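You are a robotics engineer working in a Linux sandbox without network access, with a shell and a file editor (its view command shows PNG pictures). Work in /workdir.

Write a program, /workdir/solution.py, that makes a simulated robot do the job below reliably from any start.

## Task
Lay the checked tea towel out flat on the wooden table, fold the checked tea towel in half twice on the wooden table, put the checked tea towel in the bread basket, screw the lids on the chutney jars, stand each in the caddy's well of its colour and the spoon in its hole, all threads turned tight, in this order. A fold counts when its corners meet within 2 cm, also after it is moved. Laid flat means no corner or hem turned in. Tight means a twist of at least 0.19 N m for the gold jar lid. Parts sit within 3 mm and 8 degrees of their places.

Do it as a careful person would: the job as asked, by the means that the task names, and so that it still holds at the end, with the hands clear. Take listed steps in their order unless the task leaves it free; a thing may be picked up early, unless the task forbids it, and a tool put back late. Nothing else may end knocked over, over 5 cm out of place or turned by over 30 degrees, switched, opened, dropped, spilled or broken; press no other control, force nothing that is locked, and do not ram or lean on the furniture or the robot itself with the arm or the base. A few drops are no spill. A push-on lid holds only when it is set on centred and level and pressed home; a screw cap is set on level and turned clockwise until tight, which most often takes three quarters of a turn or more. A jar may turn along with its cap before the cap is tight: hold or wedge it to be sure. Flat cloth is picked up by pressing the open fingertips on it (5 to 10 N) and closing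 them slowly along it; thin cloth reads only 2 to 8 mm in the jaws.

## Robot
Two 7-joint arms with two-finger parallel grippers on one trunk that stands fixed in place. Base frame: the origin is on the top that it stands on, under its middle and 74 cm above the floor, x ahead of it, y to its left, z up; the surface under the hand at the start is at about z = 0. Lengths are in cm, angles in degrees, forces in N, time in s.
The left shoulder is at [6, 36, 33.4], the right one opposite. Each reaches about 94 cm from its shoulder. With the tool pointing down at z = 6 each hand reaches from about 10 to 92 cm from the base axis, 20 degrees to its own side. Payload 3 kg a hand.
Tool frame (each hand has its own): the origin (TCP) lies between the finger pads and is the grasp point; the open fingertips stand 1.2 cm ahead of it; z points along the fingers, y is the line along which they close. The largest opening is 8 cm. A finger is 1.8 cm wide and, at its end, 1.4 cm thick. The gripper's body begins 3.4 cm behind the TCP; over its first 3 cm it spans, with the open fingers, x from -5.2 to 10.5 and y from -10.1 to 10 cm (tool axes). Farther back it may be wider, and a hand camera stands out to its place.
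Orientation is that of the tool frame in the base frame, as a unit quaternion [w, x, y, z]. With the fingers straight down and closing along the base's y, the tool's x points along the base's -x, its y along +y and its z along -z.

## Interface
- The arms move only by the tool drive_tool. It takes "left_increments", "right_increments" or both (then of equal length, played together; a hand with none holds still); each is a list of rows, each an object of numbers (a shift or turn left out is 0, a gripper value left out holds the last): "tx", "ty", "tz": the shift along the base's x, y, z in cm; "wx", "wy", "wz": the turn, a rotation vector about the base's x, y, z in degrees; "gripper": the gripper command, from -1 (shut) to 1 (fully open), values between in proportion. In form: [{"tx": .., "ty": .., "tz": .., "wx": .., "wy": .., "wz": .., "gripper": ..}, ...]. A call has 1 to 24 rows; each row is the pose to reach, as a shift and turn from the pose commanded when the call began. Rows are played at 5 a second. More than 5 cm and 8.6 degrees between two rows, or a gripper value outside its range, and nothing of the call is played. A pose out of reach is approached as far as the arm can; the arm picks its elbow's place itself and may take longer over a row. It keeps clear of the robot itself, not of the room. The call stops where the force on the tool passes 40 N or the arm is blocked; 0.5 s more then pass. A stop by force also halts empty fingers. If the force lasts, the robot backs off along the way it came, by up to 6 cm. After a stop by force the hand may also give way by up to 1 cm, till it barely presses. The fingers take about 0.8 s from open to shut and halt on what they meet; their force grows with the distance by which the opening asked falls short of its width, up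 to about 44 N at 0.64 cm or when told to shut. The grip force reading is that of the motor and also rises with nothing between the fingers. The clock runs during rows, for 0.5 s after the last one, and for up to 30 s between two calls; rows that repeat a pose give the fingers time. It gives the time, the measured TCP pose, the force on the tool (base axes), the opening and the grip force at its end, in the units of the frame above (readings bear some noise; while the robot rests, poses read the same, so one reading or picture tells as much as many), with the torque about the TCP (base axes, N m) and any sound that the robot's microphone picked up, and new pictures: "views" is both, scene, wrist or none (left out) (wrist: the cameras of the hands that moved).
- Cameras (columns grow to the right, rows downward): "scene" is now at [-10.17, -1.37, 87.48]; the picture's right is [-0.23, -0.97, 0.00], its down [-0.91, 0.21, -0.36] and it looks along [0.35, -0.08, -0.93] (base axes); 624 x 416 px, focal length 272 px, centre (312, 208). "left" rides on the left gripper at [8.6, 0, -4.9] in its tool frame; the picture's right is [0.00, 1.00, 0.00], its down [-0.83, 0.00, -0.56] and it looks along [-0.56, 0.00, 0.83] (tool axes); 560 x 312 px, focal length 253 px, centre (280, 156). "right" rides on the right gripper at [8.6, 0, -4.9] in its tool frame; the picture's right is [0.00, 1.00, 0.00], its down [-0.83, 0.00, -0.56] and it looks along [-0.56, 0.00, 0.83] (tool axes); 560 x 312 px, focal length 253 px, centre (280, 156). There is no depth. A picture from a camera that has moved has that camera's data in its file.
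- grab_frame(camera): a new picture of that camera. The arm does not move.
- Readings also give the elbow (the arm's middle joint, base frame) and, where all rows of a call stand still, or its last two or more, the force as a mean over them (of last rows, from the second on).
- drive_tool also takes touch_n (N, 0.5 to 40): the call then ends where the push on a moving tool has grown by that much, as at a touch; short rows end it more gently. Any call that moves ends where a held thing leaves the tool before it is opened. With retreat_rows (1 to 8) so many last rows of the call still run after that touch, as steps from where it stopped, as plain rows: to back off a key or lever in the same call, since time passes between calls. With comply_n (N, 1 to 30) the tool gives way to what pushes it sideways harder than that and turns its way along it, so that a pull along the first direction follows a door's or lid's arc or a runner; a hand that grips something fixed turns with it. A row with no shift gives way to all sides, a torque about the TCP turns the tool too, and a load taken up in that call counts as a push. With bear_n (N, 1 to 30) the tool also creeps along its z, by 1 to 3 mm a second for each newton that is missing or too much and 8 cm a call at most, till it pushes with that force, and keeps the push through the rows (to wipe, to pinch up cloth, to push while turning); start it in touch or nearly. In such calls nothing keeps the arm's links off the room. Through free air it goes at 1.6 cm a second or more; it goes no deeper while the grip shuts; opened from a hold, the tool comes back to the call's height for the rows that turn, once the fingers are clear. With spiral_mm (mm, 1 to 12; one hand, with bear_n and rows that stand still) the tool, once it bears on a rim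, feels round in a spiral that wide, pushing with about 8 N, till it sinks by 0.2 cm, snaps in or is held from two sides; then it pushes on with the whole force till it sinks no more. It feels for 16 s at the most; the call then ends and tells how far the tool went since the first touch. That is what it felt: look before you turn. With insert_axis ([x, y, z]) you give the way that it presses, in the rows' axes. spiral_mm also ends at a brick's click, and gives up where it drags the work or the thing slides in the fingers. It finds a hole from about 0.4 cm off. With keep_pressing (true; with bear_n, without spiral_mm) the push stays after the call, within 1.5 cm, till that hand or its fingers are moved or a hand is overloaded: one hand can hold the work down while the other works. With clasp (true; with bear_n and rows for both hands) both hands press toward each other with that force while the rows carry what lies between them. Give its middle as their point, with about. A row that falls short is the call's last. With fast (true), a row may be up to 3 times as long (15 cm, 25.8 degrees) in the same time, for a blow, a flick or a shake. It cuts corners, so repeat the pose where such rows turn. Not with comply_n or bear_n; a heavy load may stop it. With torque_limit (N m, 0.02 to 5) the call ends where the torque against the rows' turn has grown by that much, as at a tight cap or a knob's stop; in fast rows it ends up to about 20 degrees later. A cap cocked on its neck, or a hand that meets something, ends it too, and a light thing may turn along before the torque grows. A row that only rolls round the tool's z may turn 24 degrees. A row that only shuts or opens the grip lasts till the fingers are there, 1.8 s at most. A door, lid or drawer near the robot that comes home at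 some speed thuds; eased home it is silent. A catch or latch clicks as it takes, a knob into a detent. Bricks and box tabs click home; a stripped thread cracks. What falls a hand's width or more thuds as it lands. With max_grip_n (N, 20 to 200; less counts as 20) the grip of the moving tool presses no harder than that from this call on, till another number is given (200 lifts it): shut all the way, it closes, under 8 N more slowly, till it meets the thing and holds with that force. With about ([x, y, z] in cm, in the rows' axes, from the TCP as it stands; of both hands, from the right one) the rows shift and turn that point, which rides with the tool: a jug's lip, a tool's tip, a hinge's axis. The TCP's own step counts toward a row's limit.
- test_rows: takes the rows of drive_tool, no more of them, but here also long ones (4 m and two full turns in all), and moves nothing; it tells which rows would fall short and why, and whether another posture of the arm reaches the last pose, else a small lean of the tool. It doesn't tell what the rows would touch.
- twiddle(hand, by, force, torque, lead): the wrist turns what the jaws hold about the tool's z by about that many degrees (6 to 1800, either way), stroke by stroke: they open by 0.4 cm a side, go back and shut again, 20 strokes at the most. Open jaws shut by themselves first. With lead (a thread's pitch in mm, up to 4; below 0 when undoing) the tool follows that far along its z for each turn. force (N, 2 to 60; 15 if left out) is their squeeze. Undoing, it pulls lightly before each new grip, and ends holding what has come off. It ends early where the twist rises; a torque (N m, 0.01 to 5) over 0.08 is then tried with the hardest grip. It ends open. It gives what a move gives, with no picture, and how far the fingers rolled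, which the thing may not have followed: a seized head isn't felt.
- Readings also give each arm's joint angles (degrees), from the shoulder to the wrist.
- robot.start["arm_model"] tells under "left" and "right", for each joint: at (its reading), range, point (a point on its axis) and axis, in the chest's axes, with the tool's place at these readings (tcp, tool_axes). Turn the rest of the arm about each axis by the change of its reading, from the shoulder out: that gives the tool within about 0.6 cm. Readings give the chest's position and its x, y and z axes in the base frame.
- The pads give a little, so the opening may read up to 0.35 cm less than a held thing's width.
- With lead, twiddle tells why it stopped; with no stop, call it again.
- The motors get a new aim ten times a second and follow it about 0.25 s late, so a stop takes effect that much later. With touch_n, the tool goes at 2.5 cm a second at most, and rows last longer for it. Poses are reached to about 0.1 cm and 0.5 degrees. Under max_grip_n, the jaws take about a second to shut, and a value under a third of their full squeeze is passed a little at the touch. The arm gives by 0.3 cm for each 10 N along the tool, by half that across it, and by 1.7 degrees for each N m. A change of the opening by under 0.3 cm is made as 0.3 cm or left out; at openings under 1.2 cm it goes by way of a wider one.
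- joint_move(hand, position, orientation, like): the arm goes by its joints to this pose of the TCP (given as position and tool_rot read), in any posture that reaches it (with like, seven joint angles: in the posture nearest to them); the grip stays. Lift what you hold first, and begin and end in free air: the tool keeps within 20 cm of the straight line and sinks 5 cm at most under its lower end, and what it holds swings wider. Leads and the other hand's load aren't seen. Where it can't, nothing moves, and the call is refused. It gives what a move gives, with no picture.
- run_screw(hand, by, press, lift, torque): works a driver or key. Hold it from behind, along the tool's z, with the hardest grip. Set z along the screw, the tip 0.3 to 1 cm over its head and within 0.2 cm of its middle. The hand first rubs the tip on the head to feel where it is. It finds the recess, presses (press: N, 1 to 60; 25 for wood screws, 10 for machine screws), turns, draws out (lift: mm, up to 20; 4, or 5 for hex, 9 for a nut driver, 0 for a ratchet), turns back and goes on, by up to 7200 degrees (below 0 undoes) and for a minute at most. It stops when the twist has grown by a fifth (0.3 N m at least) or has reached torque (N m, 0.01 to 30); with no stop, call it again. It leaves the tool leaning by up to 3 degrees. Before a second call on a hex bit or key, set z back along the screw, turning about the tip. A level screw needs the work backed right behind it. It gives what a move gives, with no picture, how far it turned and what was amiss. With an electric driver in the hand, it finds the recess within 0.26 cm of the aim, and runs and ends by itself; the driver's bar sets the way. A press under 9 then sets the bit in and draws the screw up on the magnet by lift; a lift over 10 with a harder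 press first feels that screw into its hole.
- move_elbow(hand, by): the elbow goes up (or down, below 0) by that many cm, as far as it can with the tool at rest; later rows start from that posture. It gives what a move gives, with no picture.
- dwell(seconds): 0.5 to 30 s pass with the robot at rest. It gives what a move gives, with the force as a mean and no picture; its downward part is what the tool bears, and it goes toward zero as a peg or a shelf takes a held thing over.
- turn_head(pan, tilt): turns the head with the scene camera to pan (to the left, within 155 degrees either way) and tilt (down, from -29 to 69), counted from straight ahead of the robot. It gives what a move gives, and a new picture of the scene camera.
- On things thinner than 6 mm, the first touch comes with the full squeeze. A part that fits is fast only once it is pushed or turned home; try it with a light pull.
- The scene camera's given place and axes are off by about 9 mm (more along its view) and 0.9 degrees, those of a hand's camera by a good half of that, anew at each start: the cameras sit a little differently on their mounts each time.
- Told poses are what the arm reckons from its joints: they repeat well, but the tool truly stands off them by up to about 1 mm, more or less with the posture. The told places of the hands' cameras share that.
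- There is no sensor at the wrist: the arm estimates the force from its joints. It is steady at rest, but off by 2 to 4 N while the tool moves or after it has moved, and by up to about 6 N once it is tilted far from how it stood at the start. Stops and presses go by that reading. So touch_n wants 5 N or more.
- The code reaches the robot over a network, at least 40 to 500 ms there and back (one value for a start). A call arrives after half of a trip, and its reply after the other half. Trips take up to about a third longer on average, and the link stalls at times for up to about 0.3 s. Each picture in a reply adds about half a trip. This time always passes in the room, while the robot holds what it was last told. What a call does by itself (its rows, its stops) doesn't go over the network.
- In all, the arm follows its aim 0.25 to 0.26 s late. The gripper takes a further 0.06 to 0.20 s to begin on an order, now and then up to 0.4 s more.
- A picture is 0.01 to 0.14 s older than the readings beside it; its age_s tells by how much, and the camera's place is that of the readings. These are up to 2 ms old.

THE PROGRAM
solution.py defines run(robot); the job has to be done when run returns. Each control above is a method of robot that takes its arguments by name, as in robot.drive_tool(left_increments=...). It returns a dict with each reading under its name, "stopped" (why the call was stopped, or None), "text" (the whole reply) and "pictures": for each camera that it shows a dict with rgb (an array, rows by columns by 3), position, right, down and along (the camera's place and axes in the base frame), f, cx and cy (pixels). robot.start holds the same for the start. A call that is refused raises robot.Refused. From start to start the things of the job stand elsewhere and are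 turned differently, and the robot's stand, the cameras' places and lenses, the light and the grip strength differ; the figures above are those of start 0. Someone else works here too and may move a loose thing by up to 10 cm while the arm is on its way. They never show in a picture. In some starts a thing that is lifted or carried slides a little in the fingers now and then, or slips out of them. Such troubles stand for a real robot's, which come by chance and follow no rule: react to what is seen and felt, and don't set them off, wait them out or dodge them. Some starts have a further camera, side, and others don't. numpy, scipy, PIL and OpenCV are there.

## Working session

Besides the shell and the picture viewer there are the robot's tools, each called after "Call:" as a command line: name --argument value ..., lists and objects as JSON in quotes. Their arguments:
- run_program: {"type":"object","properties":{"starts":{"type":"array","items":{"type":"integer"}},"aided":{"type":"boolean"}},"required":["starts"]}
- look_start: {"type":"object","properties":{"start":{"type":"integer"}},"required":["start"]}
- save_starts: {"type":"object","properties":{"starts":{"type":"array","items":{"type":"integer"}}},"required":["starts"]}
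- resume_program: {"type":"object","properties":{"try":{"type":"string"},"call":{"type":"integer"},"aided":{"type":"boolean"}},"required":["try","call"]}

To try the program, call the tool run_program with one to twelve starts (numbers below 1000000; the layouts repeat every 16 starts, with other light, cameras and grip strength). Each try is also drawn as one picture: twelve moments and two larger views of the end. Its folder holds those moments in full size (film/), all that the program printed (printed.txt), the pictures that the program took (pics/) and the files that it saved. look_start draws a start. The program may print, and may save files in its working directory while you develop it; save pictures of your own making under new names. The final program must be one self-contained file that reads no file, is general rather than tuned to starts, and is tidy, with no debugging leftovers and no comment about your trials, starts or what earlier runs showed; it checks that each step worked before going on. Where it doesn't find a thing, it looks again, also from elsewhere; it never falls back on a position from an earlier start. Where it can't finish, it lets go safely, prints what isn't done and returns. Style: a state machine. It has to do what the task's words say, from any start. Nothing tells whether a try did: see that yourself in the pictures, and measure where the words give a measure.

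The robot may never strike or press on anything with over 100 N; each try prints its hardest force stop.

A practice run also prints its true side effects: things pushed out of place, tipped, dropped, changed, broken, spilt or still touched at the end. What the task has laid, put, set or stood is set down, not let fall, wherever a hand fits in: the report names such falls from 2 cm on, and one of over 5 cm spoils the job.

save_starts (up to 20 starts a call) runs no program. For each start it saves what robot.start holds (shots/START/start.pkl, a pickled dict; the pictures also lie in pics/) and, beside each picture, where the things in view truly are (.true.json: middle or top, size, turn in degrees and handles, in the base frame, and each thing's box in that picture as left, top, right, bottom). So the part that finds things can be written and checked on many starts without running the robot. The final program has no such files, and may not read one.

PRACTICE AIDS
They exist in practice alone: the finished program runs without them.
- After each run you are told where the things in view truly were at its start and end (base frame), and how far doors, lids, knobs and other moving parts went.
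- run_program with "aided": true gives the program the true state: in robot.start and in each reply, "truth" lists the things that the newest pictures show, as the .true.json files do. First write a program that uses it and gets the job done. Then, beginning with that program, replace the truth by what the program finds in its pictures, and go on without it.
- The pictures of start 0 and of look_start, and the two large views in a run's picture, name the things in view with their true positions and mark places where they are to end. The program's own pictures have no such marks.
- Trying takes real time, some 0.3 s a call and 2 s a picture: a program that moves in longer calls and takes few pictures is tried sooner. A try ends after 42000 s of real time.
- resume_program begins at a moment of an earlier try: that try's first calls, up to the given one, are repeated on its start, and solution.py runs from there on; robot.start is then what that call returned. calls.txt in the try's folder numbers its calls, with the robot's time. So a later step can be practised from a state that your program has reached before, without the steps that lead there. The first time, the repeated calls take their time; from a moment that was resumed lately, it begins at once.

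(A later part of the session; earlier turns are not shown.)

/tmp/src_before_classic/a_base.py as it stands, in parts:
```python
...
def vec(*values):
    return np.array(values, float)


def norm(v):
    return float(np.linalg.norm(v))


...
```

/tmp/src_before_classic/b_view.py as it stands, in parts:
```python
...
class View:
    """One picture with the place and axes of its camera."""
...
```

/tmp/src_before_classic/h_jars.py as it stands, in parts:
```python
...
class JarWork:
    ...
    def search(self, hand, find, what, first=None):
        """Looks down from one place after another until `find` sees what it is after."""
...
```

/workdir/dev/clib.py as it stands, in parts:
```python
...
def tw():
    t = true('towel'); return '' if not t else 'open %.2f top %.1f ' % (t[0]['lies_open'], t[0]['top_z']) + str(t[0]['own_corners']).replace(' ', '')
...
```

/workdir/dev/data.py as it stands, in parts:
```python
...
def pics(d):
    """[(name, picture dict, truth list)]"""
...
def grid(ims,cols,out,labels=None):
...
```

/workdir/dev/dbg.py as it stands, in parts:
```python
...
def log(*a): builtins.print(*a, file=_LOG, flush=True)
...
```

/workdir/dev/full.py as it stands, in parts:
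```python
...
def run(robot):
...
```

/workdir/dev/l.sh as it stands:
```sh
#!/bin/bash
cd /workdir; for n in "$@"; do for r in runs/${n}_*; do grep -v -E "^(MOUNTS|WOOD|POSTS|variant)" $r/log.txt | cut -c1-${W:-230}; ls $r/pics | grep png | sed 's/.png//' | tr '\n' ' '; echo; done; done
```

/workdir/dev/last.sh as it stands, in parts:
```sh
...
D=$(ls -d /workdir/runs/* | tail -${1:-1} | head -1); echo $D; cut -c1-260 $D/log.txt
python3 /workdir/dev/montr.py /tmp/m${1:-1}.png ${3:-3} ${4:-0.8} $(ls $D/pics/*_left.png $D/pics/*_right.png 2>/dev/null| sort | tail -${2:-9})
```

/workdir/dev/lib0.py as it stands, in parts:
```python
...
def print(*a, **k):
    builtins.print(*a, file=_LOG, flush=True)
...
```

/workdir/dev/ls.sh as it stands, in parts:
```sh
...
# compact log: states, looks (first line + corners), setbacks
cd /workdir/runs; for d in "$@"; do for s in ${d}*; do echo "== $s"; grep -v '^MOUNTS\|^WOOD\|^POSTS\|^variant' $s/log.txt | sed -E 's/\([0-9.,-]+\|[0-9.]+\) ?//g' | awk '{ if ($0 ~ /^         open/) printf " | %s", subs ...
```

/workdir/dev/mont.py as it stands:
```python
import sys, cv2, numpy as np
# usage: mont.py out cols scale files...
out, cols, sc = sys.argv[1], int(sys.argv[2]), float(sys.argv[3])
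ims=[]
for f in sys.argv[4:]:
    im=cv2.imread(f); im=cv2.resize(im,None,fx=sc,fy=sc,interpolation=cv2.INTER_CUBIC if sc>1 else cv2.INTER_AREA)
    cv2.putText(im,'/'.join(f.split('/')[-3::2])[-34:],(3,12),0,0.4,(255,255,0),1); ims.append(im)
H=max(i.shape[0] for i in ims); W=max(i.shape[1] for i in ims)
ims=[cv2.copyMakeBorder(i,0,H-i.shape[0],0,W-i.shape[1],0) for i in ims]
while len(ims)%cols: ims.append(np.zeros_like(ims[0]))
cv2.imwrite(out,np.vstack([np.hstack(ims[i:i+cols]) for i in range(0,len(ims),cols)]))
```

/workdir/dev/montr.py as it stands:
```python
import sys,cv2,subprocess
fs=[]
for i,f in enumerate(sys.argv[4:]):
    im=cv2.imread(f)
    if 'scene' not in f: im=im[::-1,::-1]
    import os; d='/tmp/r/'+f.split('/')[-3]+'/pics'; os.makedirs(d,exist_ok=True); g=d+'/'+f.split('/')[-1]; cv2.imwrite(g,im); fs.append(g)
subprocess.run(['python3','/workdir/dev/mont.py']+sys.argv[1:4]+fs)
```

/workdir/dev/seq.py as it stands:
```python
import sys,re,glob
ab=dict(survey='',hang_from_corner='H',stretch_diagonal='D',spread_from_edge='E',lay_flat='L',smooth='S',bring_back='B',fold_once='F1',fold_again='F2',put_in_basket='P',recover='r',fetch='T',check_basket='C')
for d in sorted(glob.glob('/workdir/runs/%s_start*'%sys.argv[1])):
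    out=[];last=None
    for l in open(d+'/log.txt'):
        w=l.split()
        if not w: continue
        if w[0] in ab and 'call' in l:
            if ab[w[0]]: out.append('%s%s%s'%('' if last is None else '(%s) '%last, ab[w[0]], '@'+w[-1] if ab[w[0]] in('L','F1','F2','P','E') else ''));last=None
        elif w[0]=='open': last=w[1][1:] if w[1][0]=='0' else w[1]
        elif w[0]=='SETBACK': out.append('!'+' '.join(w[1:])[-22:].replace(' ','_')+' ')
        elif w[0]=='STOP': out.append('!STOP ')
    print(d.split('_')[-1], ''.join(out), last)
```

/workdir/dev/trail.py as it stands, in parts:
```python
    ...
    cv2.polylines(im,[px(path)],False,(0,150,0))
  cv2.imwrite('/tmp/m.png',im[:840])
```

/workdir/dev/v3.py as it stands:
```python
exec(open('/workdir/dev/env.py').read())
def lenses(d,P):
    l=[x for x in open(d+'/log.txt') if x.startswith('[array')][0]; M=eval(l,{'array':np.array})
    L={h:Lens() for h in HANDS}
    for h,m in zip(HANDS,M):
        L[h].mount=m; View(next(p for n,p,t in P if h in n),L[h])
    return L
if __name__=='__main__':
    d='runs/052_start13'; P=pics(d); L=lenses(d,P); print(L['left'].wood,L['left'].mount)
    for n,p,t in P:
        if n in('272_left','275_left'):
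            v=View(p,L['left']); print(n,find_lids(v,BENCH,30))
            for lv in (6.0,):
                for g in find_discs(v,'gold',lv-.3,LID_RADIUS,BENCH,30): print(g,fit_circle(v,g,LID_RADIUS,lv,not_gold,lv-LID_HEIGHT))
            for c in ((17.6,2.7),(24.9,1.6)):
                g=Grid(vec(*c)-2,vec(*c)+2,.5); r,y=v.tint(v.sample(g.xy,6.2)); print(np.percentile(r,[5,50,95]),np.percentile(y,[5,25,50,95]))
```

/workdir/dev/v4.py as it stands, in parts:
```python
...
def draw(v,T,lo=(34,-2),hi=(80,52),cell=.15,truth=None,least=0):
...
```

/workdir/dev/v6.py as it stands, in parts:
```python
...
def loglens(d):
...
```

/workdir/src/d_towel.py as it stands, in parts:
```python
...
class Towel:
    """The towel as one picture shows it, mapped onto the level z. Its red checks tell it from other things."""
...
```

Call:
run_program --starts '[0,1,2,3,6,7,8,10,11,12]' --aided true

```text
start 0: the program ran to its end; ended at 769 s after 385 calls; force stops 1, the hardest at 57 N; side effects: none; picture: runs/114_start0/film.png
truly, at the start (base frame, cm): checked tea towel middle [22.6, -24.2, 1.8], its own corners [[19.6, -16.6, 0.1], [14.1, -22.2, 2.0], [29.0, -35.4, 0.3], [36.9, -20.6, 0.1]], 31% lying open; wooden table top [36.9, -26.2, 0.0], turned -90.0 degrees; wooden caddy middle [22.1, 2.3, 1.2], turned -101.0 degrees; cilantro chutney jar middle [30.8, 18.6, 3.0], turned -85.0 degrees; tomato chutney jar middle [23.0, 18.0, 3.0], turned -85.0 degrees; chutney spoon middle [19.4, 14.4, 6.3], turned -85.0 degrees; gold jar lid middle [15.2, 17.3, 1.1], turned -85.0 degrees; gold jar lid middle [7.4, 16.6, 1.1], turned -85.0 degrees; bread basket middle [20.7, -56.4, 2.0], turned -77.0 degrees; leaflet middle [64.6, -24.0, 13.3],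 turned -90.0 degrees
truly, at the end (base frame, cm): checked tea towel middle [51.6, 39.0, 1.3], its own corners [[50.5, 28.8, 0.9], [53.9, 43.5, 0.2], [51.8, 43.8, 0.1], [60.0, 29.1, 1.5]], 21% lying open; wooden table top [36.9, -26.2, 0.0], turned -90.0 degrees; wooden caddy middle [22.1, 2.3, 1.2], turned -101.0 degrees; cilantro chutney jar middle [30.8, 18.6, 3.0], turned -85.0 degrees; tomato chutney jar middle [23.0, 18.0, 3.0], turned -85.0 degrees; chutney spoon middle [19.4, 14.4, 6.3], turned -85.0 degrees; gold jar lid middle [15.2, 17.3, 1.1], turned -85.0 degrees; gold jar lid middle [7.4, 16.6, 1.1], turned -85.0 degrees; bread basket middle [20.7, -56.4, 2.0], turned -77.0 degrees; narrow dish middle [19.1, 17.6, 1.3], turned -85.0 degrees; leaflet middle [64.6, -24.0, 13.3], turned -90.0 degrees

start 1: the program ran to its end; ended at 655 s after 385 calls; force stops 0; side effects: none; picture: runs/114_start1/film.png
truly, at the start (base frame, cm): checked tea towel middle [22.6, -24.2, 1.8], its own corners [[19.6, -16.6, 0.1], [14.1, -22.2, 2.0], [29.0, -35.4, 0.3], [36.9, -20.6, 0.1]], 31% lying open; wooden table top [36.9, -26.2, 0.0], turned -90.0 degrees; wooden caddy middle [23.9, 1.7, 1.2], turned -74.0 degrees; cilantro chutney jar middle [30.9, 18.0, 3.0], turned -93.0 degrees; tomato chutney jar middle [23.2, 18.5, 3.0], turned -93.0 degrees; chutney spoon middle [19.1, 15.5, 6.3], turned -93.0 degrees; gold jar lid middle [15.4, 18.9, 1.1], turned -93.0 degrees; gold jar lid middle [7.6, 19.4, 1.1], turned -93.0 degrees; leaflet middle [63.5, -19.4, 13.3], turned -84.0 degrees; bread basket middle [16.4, -58.5, 2.0], turned -92.0 degrees
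truly, at the end (base frame, cm): checked tea towel middle [17.4, -58.2, 1.0], its own corners [[26.1, -65.5, 0.6], [26.2, -65.7, 0.8], [29.1, -64.8, 1.8], [24.9, -64.8, 3.0]], 27% lying open; bread basket top [16.4, -58.5, 0.5], turned -92.0 degrees; wooden caddy middle [23.9, 1.7, 1.2], turned -74.0 degrees; cilantro chutney jar middle [30.9, 18.0, 3.0], turned -93.0 degrees; tomato chutney jar middle [23.2, 18.5, 3.0], turned -93.0 degrees; chutney spoon middle [19.1, 15.5, 6.3], turned -93.0 degrees; gold jar lid middle [15.4, 18.9, 1.1], turned -93.0 degrees; gold jar lid middle [7.6, 19.4, 1.1], turned -93.0 degrees; bread basket middle [16.4, -58.5, 2.0], turned -92.0 degrees

start 2: the program ran to its end; ended at 633 s after 318 calls; force stops 0; side effects: none; picture: runs/114_start2/film.png
truly, at the start (base frame, cm): checked tea towel middle [22.6, -24.2, 1.8], its own corners [[19.6, -16.6, 0.1], [14.1, -22.2, 2.0], [29.0, -35.4, 0.3], [36.9, -20.6, 0.1]], 31% lying open; wooden table top [36.9, -26.2, 0.0], turned -90.0 degrees; bread basket top [21.6, -57.0, 0.5], turned -86.0 degrees; wooden caddy middle [20.5, 4.9, 1.2], turned -80.0 degrees; cilantro chutney jar middle [31.1, 20.7, 3.0], turned -82.0 degrees; tomato chutney jar middle [23.4, 19.6, 3.0], turned -82.0 degrees; chutney spoon middle [19.9, 15.9, 6.3], turned -82.0 degrees; gold jar lid middle [15.6, 18.5, 1.1], turned -82.0 degrees; gold jar lid middle [7.9, 17.4, 1.1], turned -82.0 degrees; leaflet middle [62.4, -21.5, 13.3], turned -91.0 degrees; bread basket middle [21.6, -57.0, 2.0], turned -86.0 degrees
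truly, at the end (base frame, cm): checked tea towel middle [57.5, 28.1, 0.6], its own corners [[66.3, 48.5, 0.1], [41.9, 43.7, 0.3], [49.0, 5.4, 0.6], [63.2, 17.7, 0.4]], 66% lying open; wooden table top [36.9, -26.2, 0.0], turned -90.0 degrees; bread basket top [21.6, -57.0, 0.5], turned -86.0 degrees; wooden caddy middle [20.5, 4.9, 1.2], turned -80.0 degrees; cilantro chutney jar middle [31.1, 20.7, 3.0], turned -82.0 degrees; tomato chutney jar middle [23.4, 19.6, 3.0], turned -82.0 degrees; chutney spoon middle [19.9, 15.9, 6.3], turned -82.0 degrees; gold jar lid middle [15.6, 18.5, 1.1], turned -82.0 degrees; gold jar lid middle [7.9, 17.4, 1.1], turned -82.0 degrees; leaflet middle [62.4, -21.5, 13.3], turned -91.0 degrees

start 3: the program ran to its end; ended at 464 s after 281 calls; force stops 0; side effects: none; picture: runs/114_start3/film.png
truly, at the start (base frame, cm): checked tea towel middle [22.6, -24.2, 1.8], its own corners [[19.6, -16.6, 0.1], [14.1, -22.2, 2.0], [29.0, -35.4, 0.3], [36.9, -20.6, 0.1]], 31% lying open; wooden table top [36.9, -26.2, 0.0], turned -90.0 degrees; wooden caddy middle [20.5, 2.7, 1.2], turned -87.0 degrees; cilantro chutney jar middle [31.0, 18.0, 3.0], turned -86.0 degrees; tomato chutney jar middle [23.2, 17.5, 3.0], turned -86.0 degrees; chutney spoon middle [19.5, 14.1, 6.3], turned -86.0 degrees; gold jar lid middle [15.4, 17.0, 1.1], turned -86.0 degrees; gold jar lid middle [7.7, 16.5, 1.1], turned -86.0 degrees; leaflet middle [65.6, -25.3, 13.3], turned -88.0 degrees; bread basket middle [21.6, -57.3, 2.0], turned -91.0 degrees
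truly, at the end (base frame, cm): checked tea towel middle [21.5, -57.2, 1.2], its own corners [[33.6, -62.2, 0.6], [31.6, -62.7, 0.9], [30.7, -63.0, 0.6], [30.2, -62.9, 0.9]], 25% lying open; bread basket top [21.6, -57.3, 0.5], turned -91.0 degrees; wooden caddy middle [20.5, 2.7, 1.2], turned -87.0 degrees; cilantro chutney jar middle [31.0, 18.0, 3.0], turned -86.0 degrees; tomato chutney jar middle [23.2, 17.5, 3.0], turned -86.0 degrees; chutney spoon middle [19.5, 14.1, 6.3], turned -86.0 degrees; gold jar lid middle [15.4, 17.0, 1.1], turned -86.0 degrees; gold jar lid middle [7.7, 16.5, 1.1], turned -86.0 degrees; bread basket middle [21.6, -57.3, 2.0], turned -91.0 degrees

start 6: the program ran to its end; ended at 447 s after 270 calls; force stops 0; side effects: none; picture: runs/114_start6/film.png
truly, at the start (base frame, cm): checked tea towel middle [22.6, -24.2, 1.8], its own corners [[19.6, -16.6, 0.1], [14.1, -22.2, 2.0], [29.0, -35.4, 0.3], [36.9, -20.6, 0.1]], 31% lying open; wooden table top [36.9, -26.2, 0.0], turned -90.0 degrees; bread basket top [22.2, -57.5, 0.5], turned -87.0 degrees; wooden caddy middle [20.6, 4.2, 1.2], turned -80.0 degrees; cilantro chutney jar middle [31.3, 18.7, 3.0], turned -92.0 degrees; tomato chutney jar middle [23.5, 18.9, 3.0], turned -92.0 degrees; chutney spoon middle [19.5, 15.8, 6.3], turned -92.0 degrees; gold jar lid middle [15.7, 19.1, 1.1], turned -92.0 degrees; gold jar lid middle [7.9, 19.3, 1.1], turned -92.0 degrees; leaflet middle [63.0, -21.8, 13.3], turned -87.0 degrees; bread basket middle [22.2, -57.5, 2.0], turned -87.0 degrees
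truly, at the end (base frame, cm): checked tea towel middle [21.2, -57.8, 1.5], its own corners [[27.2, -66.3, 1.2], [20.7, -49.9, 2.4], [32.2, -63.2, 0.6], [32.2, -63.2, 1.6]], 22% lying open; wooden table top [36.9, -26.2, 0.0], turned -90.0 degrees; bread basket top [22.2, -57.5, 0.5], turned -87.0 degrees; wooden caddy middle [20.6, 4.2, 1.2], turned -80.0 degrees; cilantro chutney jar middle [31.3, 18.7, 3.0], turned -92.0 degrees; tomato chutney jar middle [23.5, 18.9, 3.0], turned -92.0 degrees; chutney spoon middle [19.5, 15.8, 6.3], turned -92.0 degrees; gold jar lid middle [15.7, 19.1, 1.1], turned -92.0 degrees; gold jar lid middle [7.9, 19.3, 1.1], turned -92.0 degrees; bread basket middle [22.2, -57.5, 2.0], turned -87.0 degrees

start 7: the program ran to its end; ended at 415 s after 257 calls; force stops 0; side effects: none; picture: runs/114_start7/film.png
truly, at the start (base frame, cm): checked tea towel middle [22.6, -24.2, 1.8], its own corners [[19.6, -16.6, 0.1], [14.1, -22.2, 2.0], [29.0, -35.4, 0.3], [36.9, -20.6, 0.1]], 31% lying open; wooden table top [36.9, -26.2, 0.0], turned -90.0 degrees; bread basket top [18.5, -58.3, 0.5], turned -86.0 degrees; wooden caddy middle [18.1, 4.0, 1.2], turned -104.0 degrees; cilantro chutney jar middle [30.9, 20.2, 3.0], turned -84.0 degrees; tomato chutney jar middle [23.2, 19.4, 3.0], turned -84.0 degrees; chutney spoon middle [19.6, 15.8, 6.3], turned -84.0 degrees; gold jar lid middle [15.4, 18.5, 1.1], turned -84.0 degrees; gold jar lid middle [7.7, 17.6, 1.1], turned -84.0 degrees; leaflet middle [64.2, -19.4, 13.3], turned -94.0 degrees; bread basket middle [18.5, -58.3, 2.0], turned -86.0 degrees
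truly, at the end (base frame, cm): checked tea towel middle [18.7, -58.1, 1.5], its own corners [[19.4, -64.4, 1.1], [16.9, -50.7, 2.5], [29.2, -64.4, 1.1], [29.1, -64.4, 2.4]], 21% lying open; wooden table top [36.9, -26.2, 0.0], turned -90.0 degrees; bread basket top [18.5, -58.3, 0.5], turned -86.0 degrees; wooden caddy middle [18.1, 4.0, 1.2], turned -104.0 degrees; cilantro chutney jar middle [30.9, 20.2, 3.0], turned -84.0 degrees; tomato chutney jar middle [23.2, 19.4, 3.0], turned -84.0 degrees; chutney spoon middle [19.6, 15.8, 6.3], turned -84.0 degrees; gold jar lid middle [15.4, 18.5, 1.1], turned -84.0 degrees; gold jar lid middle [7.7, 17.6, 1.1], turned -84.0 degrees; bread basket middle [18.5, -58.3, 2.0], turned -86.0 degrees

start 8: the program ran to its end; ended at 743 s after 402 calls; force stops 1, the hardest at 48 N; side effects: none; picture: runs/114_start8/film.png
truly, at the start (base frame, cm): checked tea towel middle [22.6, -24.2, 1.8], its own corners [[19.6, -16.6, 0.1], [14.1, -22.2, 2.0], [29.0, -35.4, 0.3], [36.9, -20.6, 0.1]], 31% lying open; wooden table top [36.9, -26.2, 0.0], turned -90.0 degrees; bread basket top [20.0, -59.3, 0.5], turned -90.0 degrees; wooden caddy middle [23.3, 1.8, 1.2], turned -78.0 degrees; cilantro chutney jar middle [31.3, 21.7, 3.0], turned -84.0 degrees; tomato chutney jar middle [23.5, 20.9, 3.0], turned -84.0 degrees; chutney spoon middle [19.9, 17.3, 6.3], turned -84.0 degrees; gold jar lid middle [15.7, 20.1, 1.1], turned -84.0 degrees; gold jar lid middle [8.0, 19.3, 1.1], turned -84.0 degrees; leaflet middle [65.6, -23.4, 13.3], turned -94.0 degrees; bread basket middle [20.0, -59.3, 2.0], turned -90.0 degrees
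truly, at the end (base frame, cm): checked tea towel middle [19.7, -60.0, 1.1], its own corners [[27.8, -69.5, 0.8], [29.8, -65.5, 1.3], [26.3, -69.7, 1.4], [28.7, -62.3, 1.0]], 26% lying open; wooden table top [36.9, -26.2, 0.0], turned -90.0 degrees; bread basket top [20.0, -59.3, 0.5], turned -90.0 degrees; wooden caddy middle [23.3, 1.8, 1.2], turned -78.0 degrees; cilantro chutney jar middle [31.3, 21.7, 3.0], turned -84.0 degrees; tomato chutney jar middle [23.5, 20.9, 3.0], turned -84.0 degrees; chutney spoon middle [19.9, 17.3, 6.3], turned -84.0 degrees; gold jar lid middle [15.7, 20.1, 1.1], turned -84.0 degrees; gold jar lid middle [8.0, 19.3, 1.1], turned -84.0 degrees; bread basket middle [20.0, -59.3, 2.0], turned -90.0 degrees

start 10: the program ran to its end; ended at 690 s after 399 calls; force stops 1, the hardest at 42 N; side effects: none; picture: runs/114_start10/film.png
truly, at the start (base frame, cm): checked tea towel middle [22.6, -24.2, 1.8], its own corners [[19.6, -16.6, 0.1], [14.1, -22.2, 2.0], [29.0, -35.4, 0.3], [36.9, -20.6, 0.1]], 31% lying open; wooden table top [36.9, -26.2, 0.0], turned -90.0 degrees; wooden caddy middle [24.1, 3.7, 1.2], turned -100.0 degrees; cilantro chutney jar middle [31.3, 16.7, 3.0], turned -95.0 degrees; tomato chutney jar middle [23.5, 17.3, 3.0], turned -95.0 degrees; chutney spoon middle [19.3, 14.5, 6.3], turned -95.0 degrees; gold jar lid middle [15.7, 18.0, 1.1], turned -95.0 degrees; gold jar lid middle [8.0, 18.6, 1.1], turned -95.0 degrees; leaflet middle [66.2, -22.7, 13.3], turned -88.0 degrees; bread basket middle [21.6, -58.2, 2.0], turned -94.0 degrees
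truly, at the end (base frame, cm): checked tea towel middle [51.1, 29.8, 1.3], its own corners [[61.8, 23.7, 0.1], [49.3, 39.5, 0.1], [53.8, 34.4, 0.9], [57.9, 12.7, 2.5]], 30% lying open; wooden table top [36.9, -26.2, 0.0], turned -90.0 degrees; wooden caddy middle [24.1, 3.7, 1.2], turned -100.0 degrees; cilantro chutney jar middle [31.3, 16.7, 3.0], turned -95.0 degrees; tomato chutney jar middle [23.5, 17.3, 3.0], turned -95.0 degrees; chutney spoon middle [19.3, 14.5, 6.3], turned -95.0 degrees; gold jar lid middle [15.7, 18.0, 1.1], turned -95.0 degrees; gold jar lid middle [8.0, 18.6, 1.1], turned -95.0 degrees; narrow dish middle [19.6, 17.7, 1.3], turned -95.0 degrees; leaflet middle [66.2, -22.7, 13.3], turned -88.0 degrees

start 11: the program ran to its end; ended at 449 s after 281 calls; force stops 0; side effects: none; picture: runs/114_start11/film.png
truly, at the start (base frame, cm): checked tea towel middle [22.6, -24.2, 1.8], its own corners [[19.6, -16.6, 0.1], [14.1, -22.2, 2.0], [29.0, -35.4, 0.3], [36.9, -20.6, 0.1]], 31% lying open; wooden table top [36.9, -26.2, 0.0], turned -90.0 degrees; wooden caddy middle [23.4, 5.2, 1.2], turned -102.0 degrees; cilantro chutney jar middle [31.3, 18.0, 3.0], turned -89.0 degrees; tomato chutney jar middle [23.5, 18.0, 3.0], turned -89.0 degrees; chutney spoon middle [19.6, 14.7, 6.3], turned -89.0 degrees; gold jar lid middle [15.7, 17.9, 1.1], turned -89.0 degrees; gold jar lid middle [7.9, 17.8, 1.1], turned -89.0 degrees; leaflet middle [65.8, -23.5, 13.3], turned -91.0 degrees; bread basket middle [20.9, -57.5, 2.0], turned -90.0 degrees
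truly, at the end (base frame, cm): checked tea towel middle [21.8, -57.9, 1.5], its own corners [[33.4, -61.9, 0.6], [28.0, -63.3, 1.1], [31.0, -64.8, 0.6], [31.0, -64.8, 1.8]], 24% lying open; wooden table top [36.9, -26.2, 0.0], turned -90.0 degrees; bread basket top [20.9, -57.5, 0.5], turned -90.0 degrees; wooden caddy middle [23.4, 5.2, 1.2], turned -102.0 degrees; cilantro chutney jar middle [31.3, 18.0, 3.0], turned -89.0 degrees; tomato chutney jar middle [23.5, 18.0, 3.0], turned -89.0 degrees; chutney spoon middle [19.6, 14.7, 6.3], turned -89.0 degrees; gold jar lid middle [15.7, 17.9, 1.1], turned -89.0 degrees; gold jar lid middle [7.9, 17.8, 1.1], turned -89.0 degrees; bread basket middle [20.9, -57.5, 2.0], turned -90.0 degrees

start 12: the program ran to its end; ended at 589 s after 339 calls; force stops 0; side effects: none; picture: runs/114_start12/film.png
truly, at the start (base frame, cm): checked tea towel middle [22.6, -24.2, 1.8], its own corners [[19.6, -16.6, 0.1], [14.1, -22.2, 2.0], [29.0, -35.4, 0.3], [36.9, -20.6, 0.1]], 31% lying open; wooden table top [36.9, -26.2, 0.0], turned -90.0 degrees; wooden caddy middle [22.7, 3.1, 1.2], turned -76.0 degrees; cilantro chutney jar middle [31.1, 17.5, 3.0], turned -90.0 degrees; tomato chutney jar middle [23.3, 17.5, 3.0], turned -90.0 degrees; chutney spoon middle [19.4, 14.3, 6.3], turned -90.0 degrees; gold jar lid middle [15.5, 17.5, 1.1], turned -90.0 degrees; gold jar lid middle [7.7, 17.5, 1.1], turned -90.0 degrees; leaflet middle [65.8, -21.2, 13.3], turned -92.0 degrees; bread basket middle [22.8, -56.3, 2.0], turned -83.0 degrees; narrow dish middle [19.4, 17.5, 1.3], turned -90.0 degrees
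truly, at the end (base frame, cm): checked tea towel middle [57.2, 28.8, 0.4], its own corners [[70.2, 48.5, 0.6], [41.5, 45.9, 0.1], [45.1, 7.4, 0.1], [64.1, 15.7, 3.4]], 79% lying open; wooden table top [36.9, -26.2, 0.0], turned -90.0 degrees; wooden caddy middle [22.7, 3.1, 1.2], turned -76.0 degrees; cilantro chutney jar middle [31.1, 17.5, 3.0], turned -90.0 degrees; tomato chutney jar middle [23.3, 17.5, 3.0], turned -90.0 degrees; chutney spoon middle [19.4, 14.3, 6.3], turned -90.0 degrees; gold jar lid middle [15.5, 17.5, 1.1], turned -90.0 degrees; gold jar lid middle [7.7, 17.5, 1.1], turned -90.0 degrees; leaflet middle [65.8, -21.2, 13.3], turned -92.0 degrees
```

```bash
cd /workdir; python3 dev/seq.py 114 | cut -c1-330; grep -h "SPREAD" runs/114*/log.txt | wc -l; grep -H "BASKET" runs/114*/log.txt | cut -c5-200
```

```text
start0 (.31) HD(.37) E@93(.72) HD(.41) E@144(.52) HD(.42) E@183(.79) L@206(.95) B(.96) B(.97) F1@246!STOP !id_not_take_all_layers r(.96) F1@269(.50) B(.50) B(.50) F2@324(.27) H!STOP D!_the_hand_at_the_towel (.24) r None
start1 (.31) HD(.44) E@91(.75) HD(.35) E@158(.55) HD(.39) E@200(.67) L@239(.97) S(.99) F1@271(.51) B(.51) F2@318(.28) P@356C None
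start10 (.31) HD(.46) E@89(.80) L@128!no_longer_where_it_was r(.80) L@146(.98) S(.99) F1@178(.51) B(.50) F2@225(.25) HD!_the_hand_at_the_towel (.32) r(.28) HD(.51) E@317(.52) HD!STOP !e_from_after_the_stop) (.23) r(.69) HD!_3.0,_-90.0,_0.0,_0.0] (.23) r None
start11 (.31) HD(.46) E@89(.76) L@128(.97) S(.99) B(.99) F1@168(.51) B(.50) F2@215(.27) P@253C None
start12 (.31) HD(.31) E@91(.55) HD(.41) E@130(.73) L@169(.96) S(.99) F1@201!STOP (.51) B(.52) HD(.29) E@280(.34) HD(.42) E@322 .52
start2 (.31) HD(.46) E@89(.72) HD(.42) E@140(.55) HD(.38) E@179(.71) L@202(.96) B(.98) HD(.39) E@262(.55) HD(.47) E@301 .49
start3 (.31) HD(.47) E@89(.73) L@128(.98) B(1.00) F1@160(.50) B(.51) B(.52) F2@215(.27) P@253C None
start6 (.31) HD(.41) E@89(.80) L@112(.98) S(1.00) B(.99) F1@152(.50) B(.51) F2@199!STOP !_30.0,_30.0,_0.0,_0.0] r!30.0,_-20.0,_0.0,_0.0] (.27) P@242C None
start7 (.31) HD(.44) E@89(.71) L@112(.97) S(.99) F1@144(.51) B(.51) F2@191(.27) P@229C None
start8 (.31) HD(.33) E@91(.59) HD(.25) E@133(.34) H!STOP D!_the_hand_at_the_towel (.22) r(.18) HD(.35) E@200(.60) L@223(.95) S(.96) B(.97) F1@263!STOP (.48) B(.48) F2@311!STOP !id_not_take_all_layers r(.48) F2@336!STOP (.27) P@374C None
31
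/114_start1/log.txt:   BASKET [ 16.25 -58.75] -2 open 0.27 top 3.1 [[26.1,-65.5,0.6],[26.2,-65.7,0.8],[29.1,-64.8,1.8],[24.9,-64.8,3.0]] SPREAD 4.37
/114_start11/log.txt:   BASKET [ 20.75 -57.5 ] -1 open 0.24 top 4.8 [[33.4,-61.9,0.6],[28.0,-63.3,1.1],[31.0,-64.8,0.6],[31.0,-64.8,1.8]] SPREAD 5.60
/114_start3/log.txt:   BASKET [ 21.5  -57.25] -1 open 0.25 top 4.4 [[33.6,-62.2,0.6],[31.6,-62.7,0.9],[30.7,-63.0,0.6],[30.2,-62.9,0.9]] SPREAD 3.48
/114_start6/log.txt:   BASKET [ 22.   -57.25] 4 open 0.22 top 4.1 [[27.2,-66.3,1.2],[20.7,-49.9,2.4],[32.2,-63.2,0.6],[32.2,-63.2,1.6]] SPREAD 17.68
/114_start7/log.txt:   BASKET [ 18.5  -58.25] 3 open 0.21 top 4.0 [[19.4,-64.4,1.1],[16.9,-50.7,2.5],[29.2,-64.4,1.1],[29.1,-64.4,2.4]] SPREAD 18.46
/114_start8/log.txt:   BASKET [ 20.  -59.5] -1 open 0.26 top 3.6 [[27.8,-69.5,0.8],[29.8,-65.5,1.3],[26.3,-69.7,1.4],[28.7,-62.3,1.0]] SPREAD 7.79
```

```bash
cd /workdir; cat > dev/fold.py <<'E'
import sys,re,glob,numpy as np
np.set_printoptions(precision=1,suppress=True,linewidth=200)
def C(l):
    m=re.search(r'\[\[.*\]\]',l); return np.array(eval(m.group(0))) if m else None
f=lambda v:','.join('%.1f'%x for x in v)
for d in sorted(glob.glob('/workdir/runs/%s_start*'%sys.argv[1])):
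    st=None;out=[]
    for l in open(d+'/log.txt'):
        w=l.split()
        if not w: continue
        if 'call' in l and w[0] in('fold_once','fold_again','put_in_basket'): st=w[0]; out.append('\n  '+st[-4:]+'@'+w[-1]); fe=0
        if w[0] in('hang_from_corner','bring_back','take_spoon'): st=None
        if not st: continue
        if w[0]=='scoop': out.append(' '+'/'.join(x for x in w if x[0]=='w'))
        c=C(l)
        if c is not None and w[0] in('open','BASKET'):
            if st=='fold_once':
                o=np.argsort(c[:,1]); a,b=c[o[:2]],c[o[2:]]; a=a[np.argsort(a[:,2])]; b=b[np.argsort(b[:,2])]
                out.append(' R(%s|%.1f) L(%s|%.1f)'%(f((a[1]-a[0])[:2]),a[1,2],f((b[1]-b[0])[:2]),b[1,2]))
            else:
                o=np.argsort(c[:,2]); out.append(' S%.2f base(%s) '%(np.linalg.norm(c[:,None]-c,axis=2).max(),f(c[2,:2]))+' '.join('%d(%s|%.1f)'%(i,f((c[i]-c[2])[:2]),c[i,2]) for i in(3,0,1)))
            st=None
    print(d.split('_')[-1]+''.join(out))
E
python3 dev/fold.py 114
```

```text
start0
  once@246 w0.13/w0.00 R(-30.7,0.4|0.7) L(30.7,0.8|0.1)
  once@269 w0.19/w0.26 R(-0.2,0.0|1.3) L(1.1,-1.0|1.8)
  gain@324 w0.67/w0.42 S6.71 base(62.0,34.0) 3(2.1,-1.4|0.6) 0(0.3,4.3|1.8) 1(2.9,-1.8|2.8)
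start1
  once@271 w0.29/w0.24 R(0.0,-0.2|1.0) L(0.3,-0.3|1.4)
  gain@318 w0.39/w0.44 S3.09 base(63.4,37.1) 3(-0.8,-2.3|2.6) 0(-0.1,-2.6|0.1) 1(0.3,-2.8|0.3)
  sket@356 w0.22 S4.37 base(29.1,-64.8) 3(-4.2,0.0|3.0) 0(-3.0,-0.7|0.6) 1(-2.9,-0.9|0.8)
start10
  once@178 w0.24/w0.24 R(-0.1,0.1|0.9) L(0.6,-0.6|1.3)
  gain@225 w0.43/w0.46 S6.64 base(62.1,38.8) 3(0.6,-0.5|1.0) 0(0.1,-5.5|1.5) 1(-0.3,-6.6|0.8)
start11
  once@168 w0.25/w0.25 R(-0.2,-0.3|1.1) L(0.2,-0.3|1.3)
  gain@215 w0.25/w0.32 S6.82 base(63.1,33.1) 3(0.3,-0.6|1.1) 0(-1.2,2.5|0.3) 1(-1.5,-4.3|0.8)
  sket@253 w0.22 S5.60 base(31.0,-64.8) 3(0.0,0.0|1.8) 0(2.4,2.9|0.6) 1(-3.0,1.5|1.1)
start12
  once@201 w0.24/w0.24 R(-0.2,-0.1|1.1) L(0.1,-0.2|1.6)
start2
start3
  once@160 w0.25/w0.22 R(-0.2,0.0|1.0) L(1.1,-0.8|1.4)
  gain@215 w0.31/w0.34 S3.41 base(61.2,34.5) 3(1.3,-1.0|0.4) 0(1.3,2.4|0.1) 1(1.1,1.2|0.3)
  sket@253 w0.28 S3.48 base(30.7,-63.0) 3(-0.5,0.1|0.9) 0(2.9,0.8|0.6) 1(0.9,0.3|0.9)
start6
  once@152 w0.24/w0.24 R(-0.4,-0.2|1.1) L(1.1,-0.4|1.4)
  gain@199 w0.24/w0.42 S20.67 base(63.0,32.9) 3(1.4,-0.7|0.5) 0(3.7,-1.6|0.3) 1(-16.0,-7.8|1.2)
  sket@242 w0.39 S17.68 base(32.2,-63.2) 3(0.0,0.0|1.6) 0(-5.0,-3.1|1.2) 1(-11.5,13.3|2.4)
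start7
  once@144 w0.24/w0.24 R(-0.1,-0.2|0.9) L(0.7,-0.6|1.2)
  gain@191 w0.24/w0.42 S19.17 base(61.8,33.3) 3(1.0,-0.7|0.6) 0(0.7,2.4|0.9) 1(-15.4,-7.9|2.4)
  sket@229 w0.20 S18.46 base(29.2,-64.4) 3(-0.1,0.0|2.4) 0(-9.8,0.0|1.1) 1(-12.3,13.7|2.5)
start8
  once@263 w0.18/w0.18 R(-3.7,-0.9|2.9) L(2.4,-1.8|1.5)
  gain@311 w0.18/w0.24 S39.36 base(62.0,14.5) 3(-5.2,-1.4|2.9) 0(-1.7,36.2|1.5) 1(-4.6,37.9|0.9)
  gain@336 w0.24/w0.27 S7.93 base(63.4,32.3) 3(-6.6,2.4|0.1) 0(0.7,-0.7|0.1) 1(-3.2,1.8|0.4)
  sket@374 w0.39 S7.79 base(26.3,-69.7) 3(2.4,7.4|1.0) 0(1.5,0.2|0.8) 1(3.5,4.2|1.3)
```

```bash
cd /workdir; for s in 0 1 3 10 11 7; do echo == $s; awk '/^fold_again/{q=1} q&&/^survey/{exit} q' runs/114_start$s/log.txt | sed -E 's/\([0-9.,-]+\|[0-9.]+\) ?//g; s/open [0-9.]+ top//; s/ +/ /g' | grep -v "^fold_again" | cut -c1-190; done
```

```text
== 0
 press l F5.7 dz-0.04 r0.05 r F6.3 dz-0.01 r-0.23
 scoop l [60.28 17.06] w0.67 r [47.68 17.31] w0.42
 far_edge [54.21 34.18] -> [56.93 32.59] 77.7 27.0 [[60.1,14.5,26.4],[61.5,14.7,24.9],[62.8,31.5,0.1],[64.1,30.0,1.6]]
 far_edge [56.93 32.59] -> [57.43 33.45] 83.7 9.1 [[61.3,23.5,8.6],[62.8,23.4,7.0],[62.8,31.5,0.1],[64.1,29.9,1.7]]
 holds [63.32 28.48] [50.79 29.85]
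 wiped 3.6 [[62.4,38.0,1.7],[64.5,31.3,2.6],[62.0,34.0,0.1],[64.0,32.6,0.6]] SPREAD 7.08
== 1
 press l F7.6 dz0.00 r0.10 r F9.5 dz0.00 r-0.49
 scoop l [60.09 17.11] w0.39 r [47.49 17.02] w0.44
 far_edge [53.58 34.06] -> [56.08 33.57] 83.5 27.1 [[63.0,32.3,0.1],[63.1,32.0,1.4],[61.5,14.7,25.2],[61.1,14.7,25.0]]
 far_edge [56.08 33.57] -> [55.74 33.76] 84.7 9.3 [[63.0,32.3,0.1],[63.1,32.1,1.4],[63.0,24.9,7.4],[62.6,24.9,7.1]]
 holds [61.72 28.89] [49.17 30.05]
 wiped 2.7 [[63.3,34.0,0.1],[63.7,33.7,0.4],[63.5,36.5,0.7],[62.5,33.9,2.7]] SPREAD 3.43
== 3
 press l F7.9 dz-0.03 r0.16 r F6.4 dz-0.03 r-0.46
 scoop l [60.31 17.26] w0.31 r [47.71 17.28] w0.34
 far_edge [53.94 34.27] -> [55.1 34.53] 80.5 27.2 [[61.5,14.9,25.3],[61.2,15.0,25.4],[61.6,33.4,0.1],[62.7,32.5,1.3]]
 far_edge [55.1 34.53] -> [54. 35.36] 88.4 9.4 [[61.3,25.5,7.5],[61.1,25.7,7.6],[61.6,33.4,0.1],[62.7,32.5,1.3]]
 holds [60.28 30.88] [47.69 31.23]
 wiped 2.1 [[62.5,36.1,0.2],[62.0,34.9,0.7],[61.2,33.8,0.1],[62.5,32.8,0.4]] SPREAD 3.31
== 10
 press l F11.1 dz-0.02 r0.23 r F4.9 dz-0.03 r-0.33
 scoop l [60.26 17.18] w0.43 r [47.66 17.47] w0.46
 far_edge [54.25 34.32] -> [54.87 34.39] 85.9 26.9 [[61.6,14.7,25.4],[61.4,14.8,24.8],[62.1,33.6,0.1],[62.5,33.0,1.3]]
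 far_edge [54.87 34.39] -> [53.72 33.85] 83.0 9.0 [[62.1,26.0,7.5],[61.9,26.1,6.9],[62.0,33.6,0.1],[62.6,33.0,1.3]]
 holds [59.55 28.8 ] [47.04 30.33]
 far_edge [53.82 33.83] -> [53.63 35.05] 93.3 2.9 [[60.9,28.5,1.4],[60.7,28.6,0.8],[62.1,34.7,0.1],[62.7,34.0,1.1]]
 wiped 2.7 [[62.0,30.9,2.1],[61.5,30.6,0.8],[62.6,36.5,0.1],[63.2,35.8,1.1]] SPREAD 6.04
== 11
 press l F5.6 dz-0.04 r0.15 r F5.8 dz0.04 r-0.14
 scoop l [60.53 17.2 ] w0.25 r [47.94 17.79] w0.32
 far_edge [54.93 34.48] -> [55.78 34.84] 79.0 27.3 [[61.8,14.8,25.4],[61.7,14.8,25.3],[63.0,33.1,0.1],[63.3,32.7,1.2]]
 far_edge [55.78 34.84] -> [54.67 35.09] 78.2 9.5 [[61.9,25.7,7.5],[61.9,25.8,7.5],[63.0,33.1,0.1],[63.3,32.6,1.2]]
 holds [60.06 29.57] [47.72 32.15]
 wiped 3.1 [[61.8,35.6,0.3],[61.5,28.9,0.8],[63.1,33.1,0.1],[63.4,32.5,1.1]] SPREAD 6.73
== 7
 press l F6.5 dz-0.04 r0.18 r F3.1 dz-0.06 r-0.33
 scoop l [60.35 17.09] w0.24 r [47.75 17.3 ] w0.42
 far_edge [54.24 34.2 ] -> [55.67 34.51] 80.4 27.1 [[61.4,14.7,25.1],[47.2,13.7,16.4],[61.8,33.3,0.1],[62.5,32.6,1.2]]
 holds [61.26 29.2 ] [48.83 31.31]
 wiped 2.5 [[62.4,35.5,1.0],[46.4,25.4,2.4],[61.8,33.3,0.1],[62.8,32.6,0.7]] SPREAD 18.97
```

```bash
cd /workdir; for s in 1 3 10 11; do ls runs/114_start$s/pics | grep png | sed 's/.png//' | tr '\n' ' ' | rev | cut -c1-230 | rev; echo; done
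```

```text
bash: rev: command not found
bash: rev: command not found
bash: rev: command not found
bash: rev: command not found
bash: rev: command not found
bash: rev: command not found
bash: rev: command not found
bash: rev: command not found
```

```bash
cd /workdir; cat > dev/f2pics.py <<'E'
# montage of the fold-2 wrist pictures: f2pics.py run_start...
import sys,glob,subprocess,os
fs=[]
for d in sys.argv[1:]:
    P=sorted(glob.glob('/workdir/runs/%s/pics/*.png'%d)); k=[i for i,p in enumerate(P) if 'scene' in p][-1]
    fs+=P[k-8:k+2:1][0:8]+[P[k+1]]
    fs=fs[:-9]+[fs[-9+i] for i in (2,3,4,5,6,7,8)]
subprocess.run(['python3','/workdir/dev/montr.py','/tmp/m.png','7','0.5']+[f.replace('/workdir/','') for f in fs])
E
python3 dev/f2pics.py 114_start{0,1,3,10,11,7}
```

```text
(no output)
```

View /tmp/m.png

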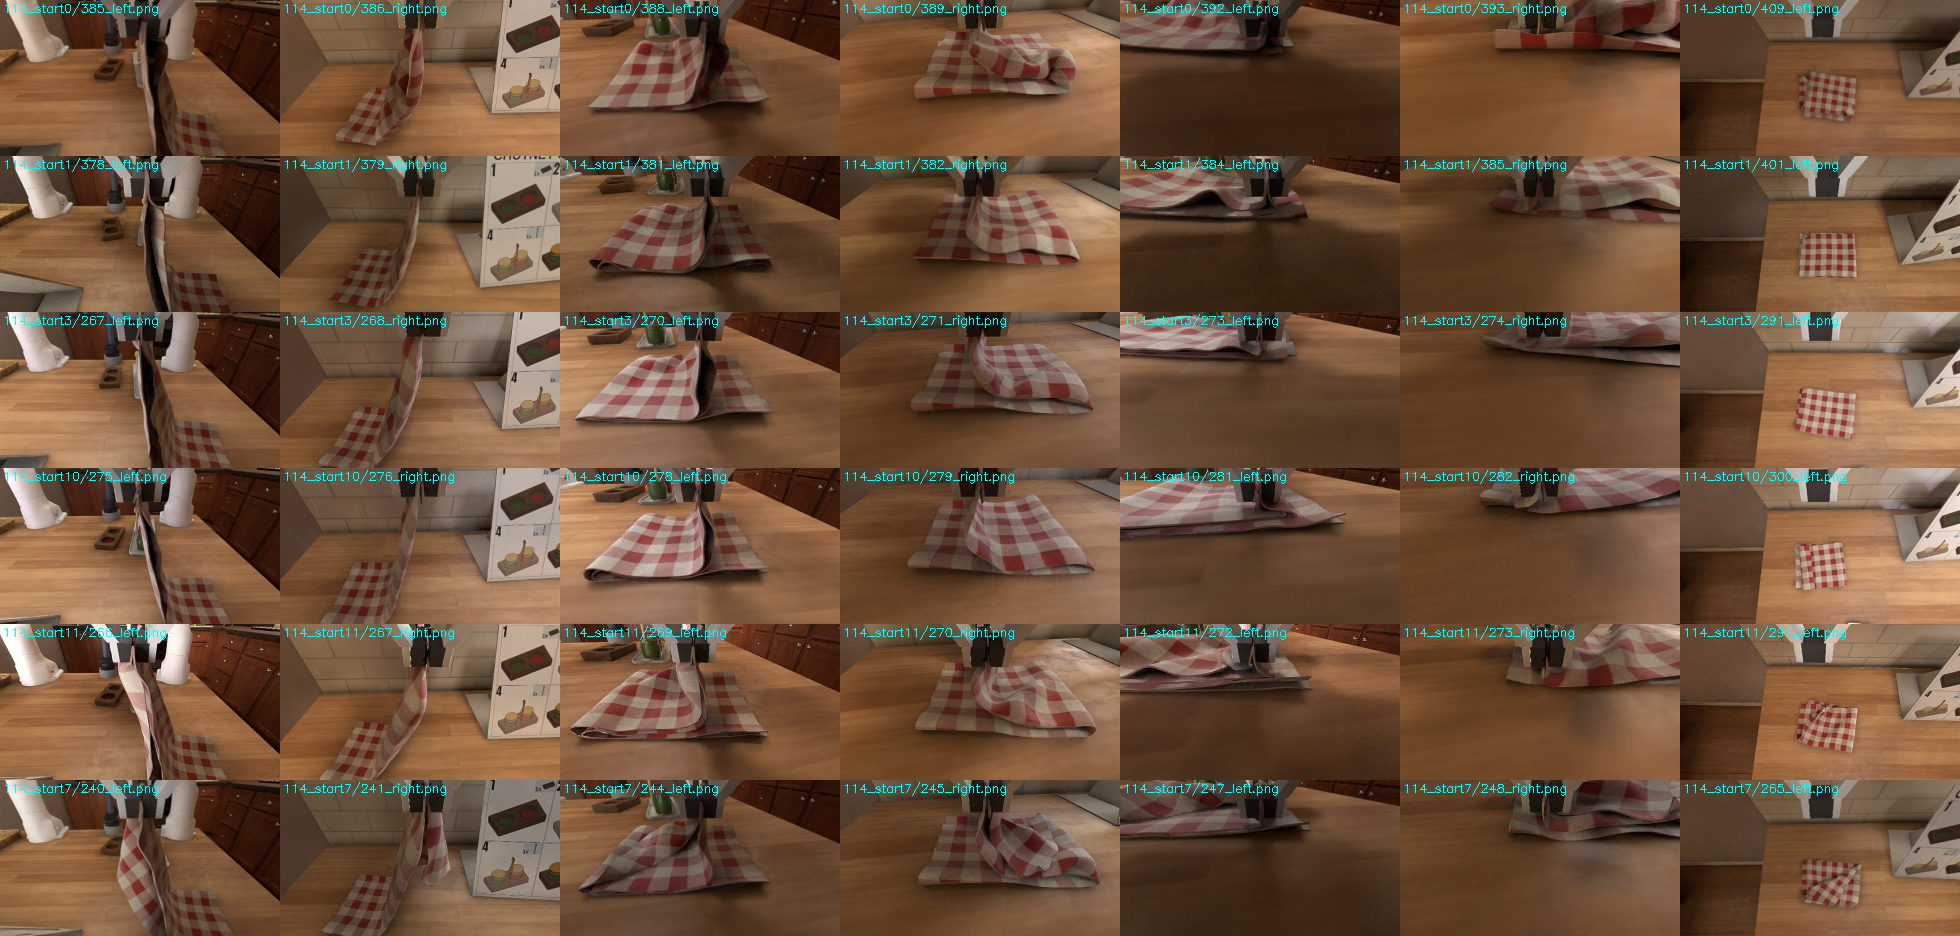

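```bash
cd /workdir; cat dev/v4.py | head -20; cat > dev/v8.py <<'E'
exec(open('/workdir/dev/v6.py').read().split("if __name__=='__main__':\n  ims")[0])
ims=[];lab=[]
for d in sys.argv[1:]:
    P=pics('runs/'+d); L=loglens(d); k=[i for i,p in enumerate(P) if 'scene' in p[0]][-1]
    for n,p,t in [P[k-9]]+P[k-6:k-2]+[P[k+1]]:
        v=View(p,L[n.split('_')[1]]); tw=tt(t or [],'towel'); lo,hi=(42,10),(68,42)
        T=Towel(v,vec(55,28),last_row=np.inf); ims.append(draw(v,T,lo,hi,.1,tw[0]['own_corners'] if tw else None,.5)); lab.append(d[9:]+' '+n)
grid(ims,6,'/tmp/m.png',lab)
E
python3 dev/v8.py 114_start{1,3,10,11}
```

```text
exec(open("/workdir/dev/v3.py").read().split("if __"+"name__")[0])
import json,time
def load(f):
    j=json.load(open(f[:-4]+'.json')); j['rgb']=cv2.imread(f)[...,::-1].copy(); return j
def draw(v,T,lo=(34,-2),hi=(80,52),cell=.15,truth=None,least=0):
    g=Grid(lo,hi,cell); im=np.nan_to_num(v.sample(g.xy,.15)); im=np.ascontiguousarray(np.clip(im*150/np.percentile(im,90),0,255).astype(np.uint8))
    px=lambda p:tuple(np.rint((np.array(p[:2])-g.low)/cell).astype(int).tolist())
    if T.found:
        for p in T.outline: cv2.circle(im,px(p),0,(0,255,255))
        for c in T.corners(least):
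            cv2.line(im,px(c.xy),px(c.xy+3*toward(c.inward)),(0,255,0),1); cv2.putText(im,'%.2f'%c.likeness,px(c.xy+vec(-2,-.5)),0,.38,(255,255,255))
    for k,c in enumerate(truth if truth is not None else []):
        cv2.circle(im,px(c),2,(0,0,255),-1); cv2.putText(im,str(k),px(np.array(c[:2])+vec(.5,2)),0,.38,(80,80,255))
    return im
if __name__=='__main__':
    F=sorted(glob.glob('runs/014_start*/pics/0[2-9]*right.png'))[:7]+['runs/014_start1/pics/052_left.png','runs/014_start9/pics/037_left.png','runs/033_start9/pics/072_left.png','runs/021_start9/pics/075_left.png',sorted(glob.glob('runs/029_start9/pics/*left.png'))[-1]]
    ims=[];lab=[]
    for f in F:
        v=View(load(f),Lens()); t=time.time(); T=Towel(v,vec(57,26),last_row=250); s=''
        if T.found:
```

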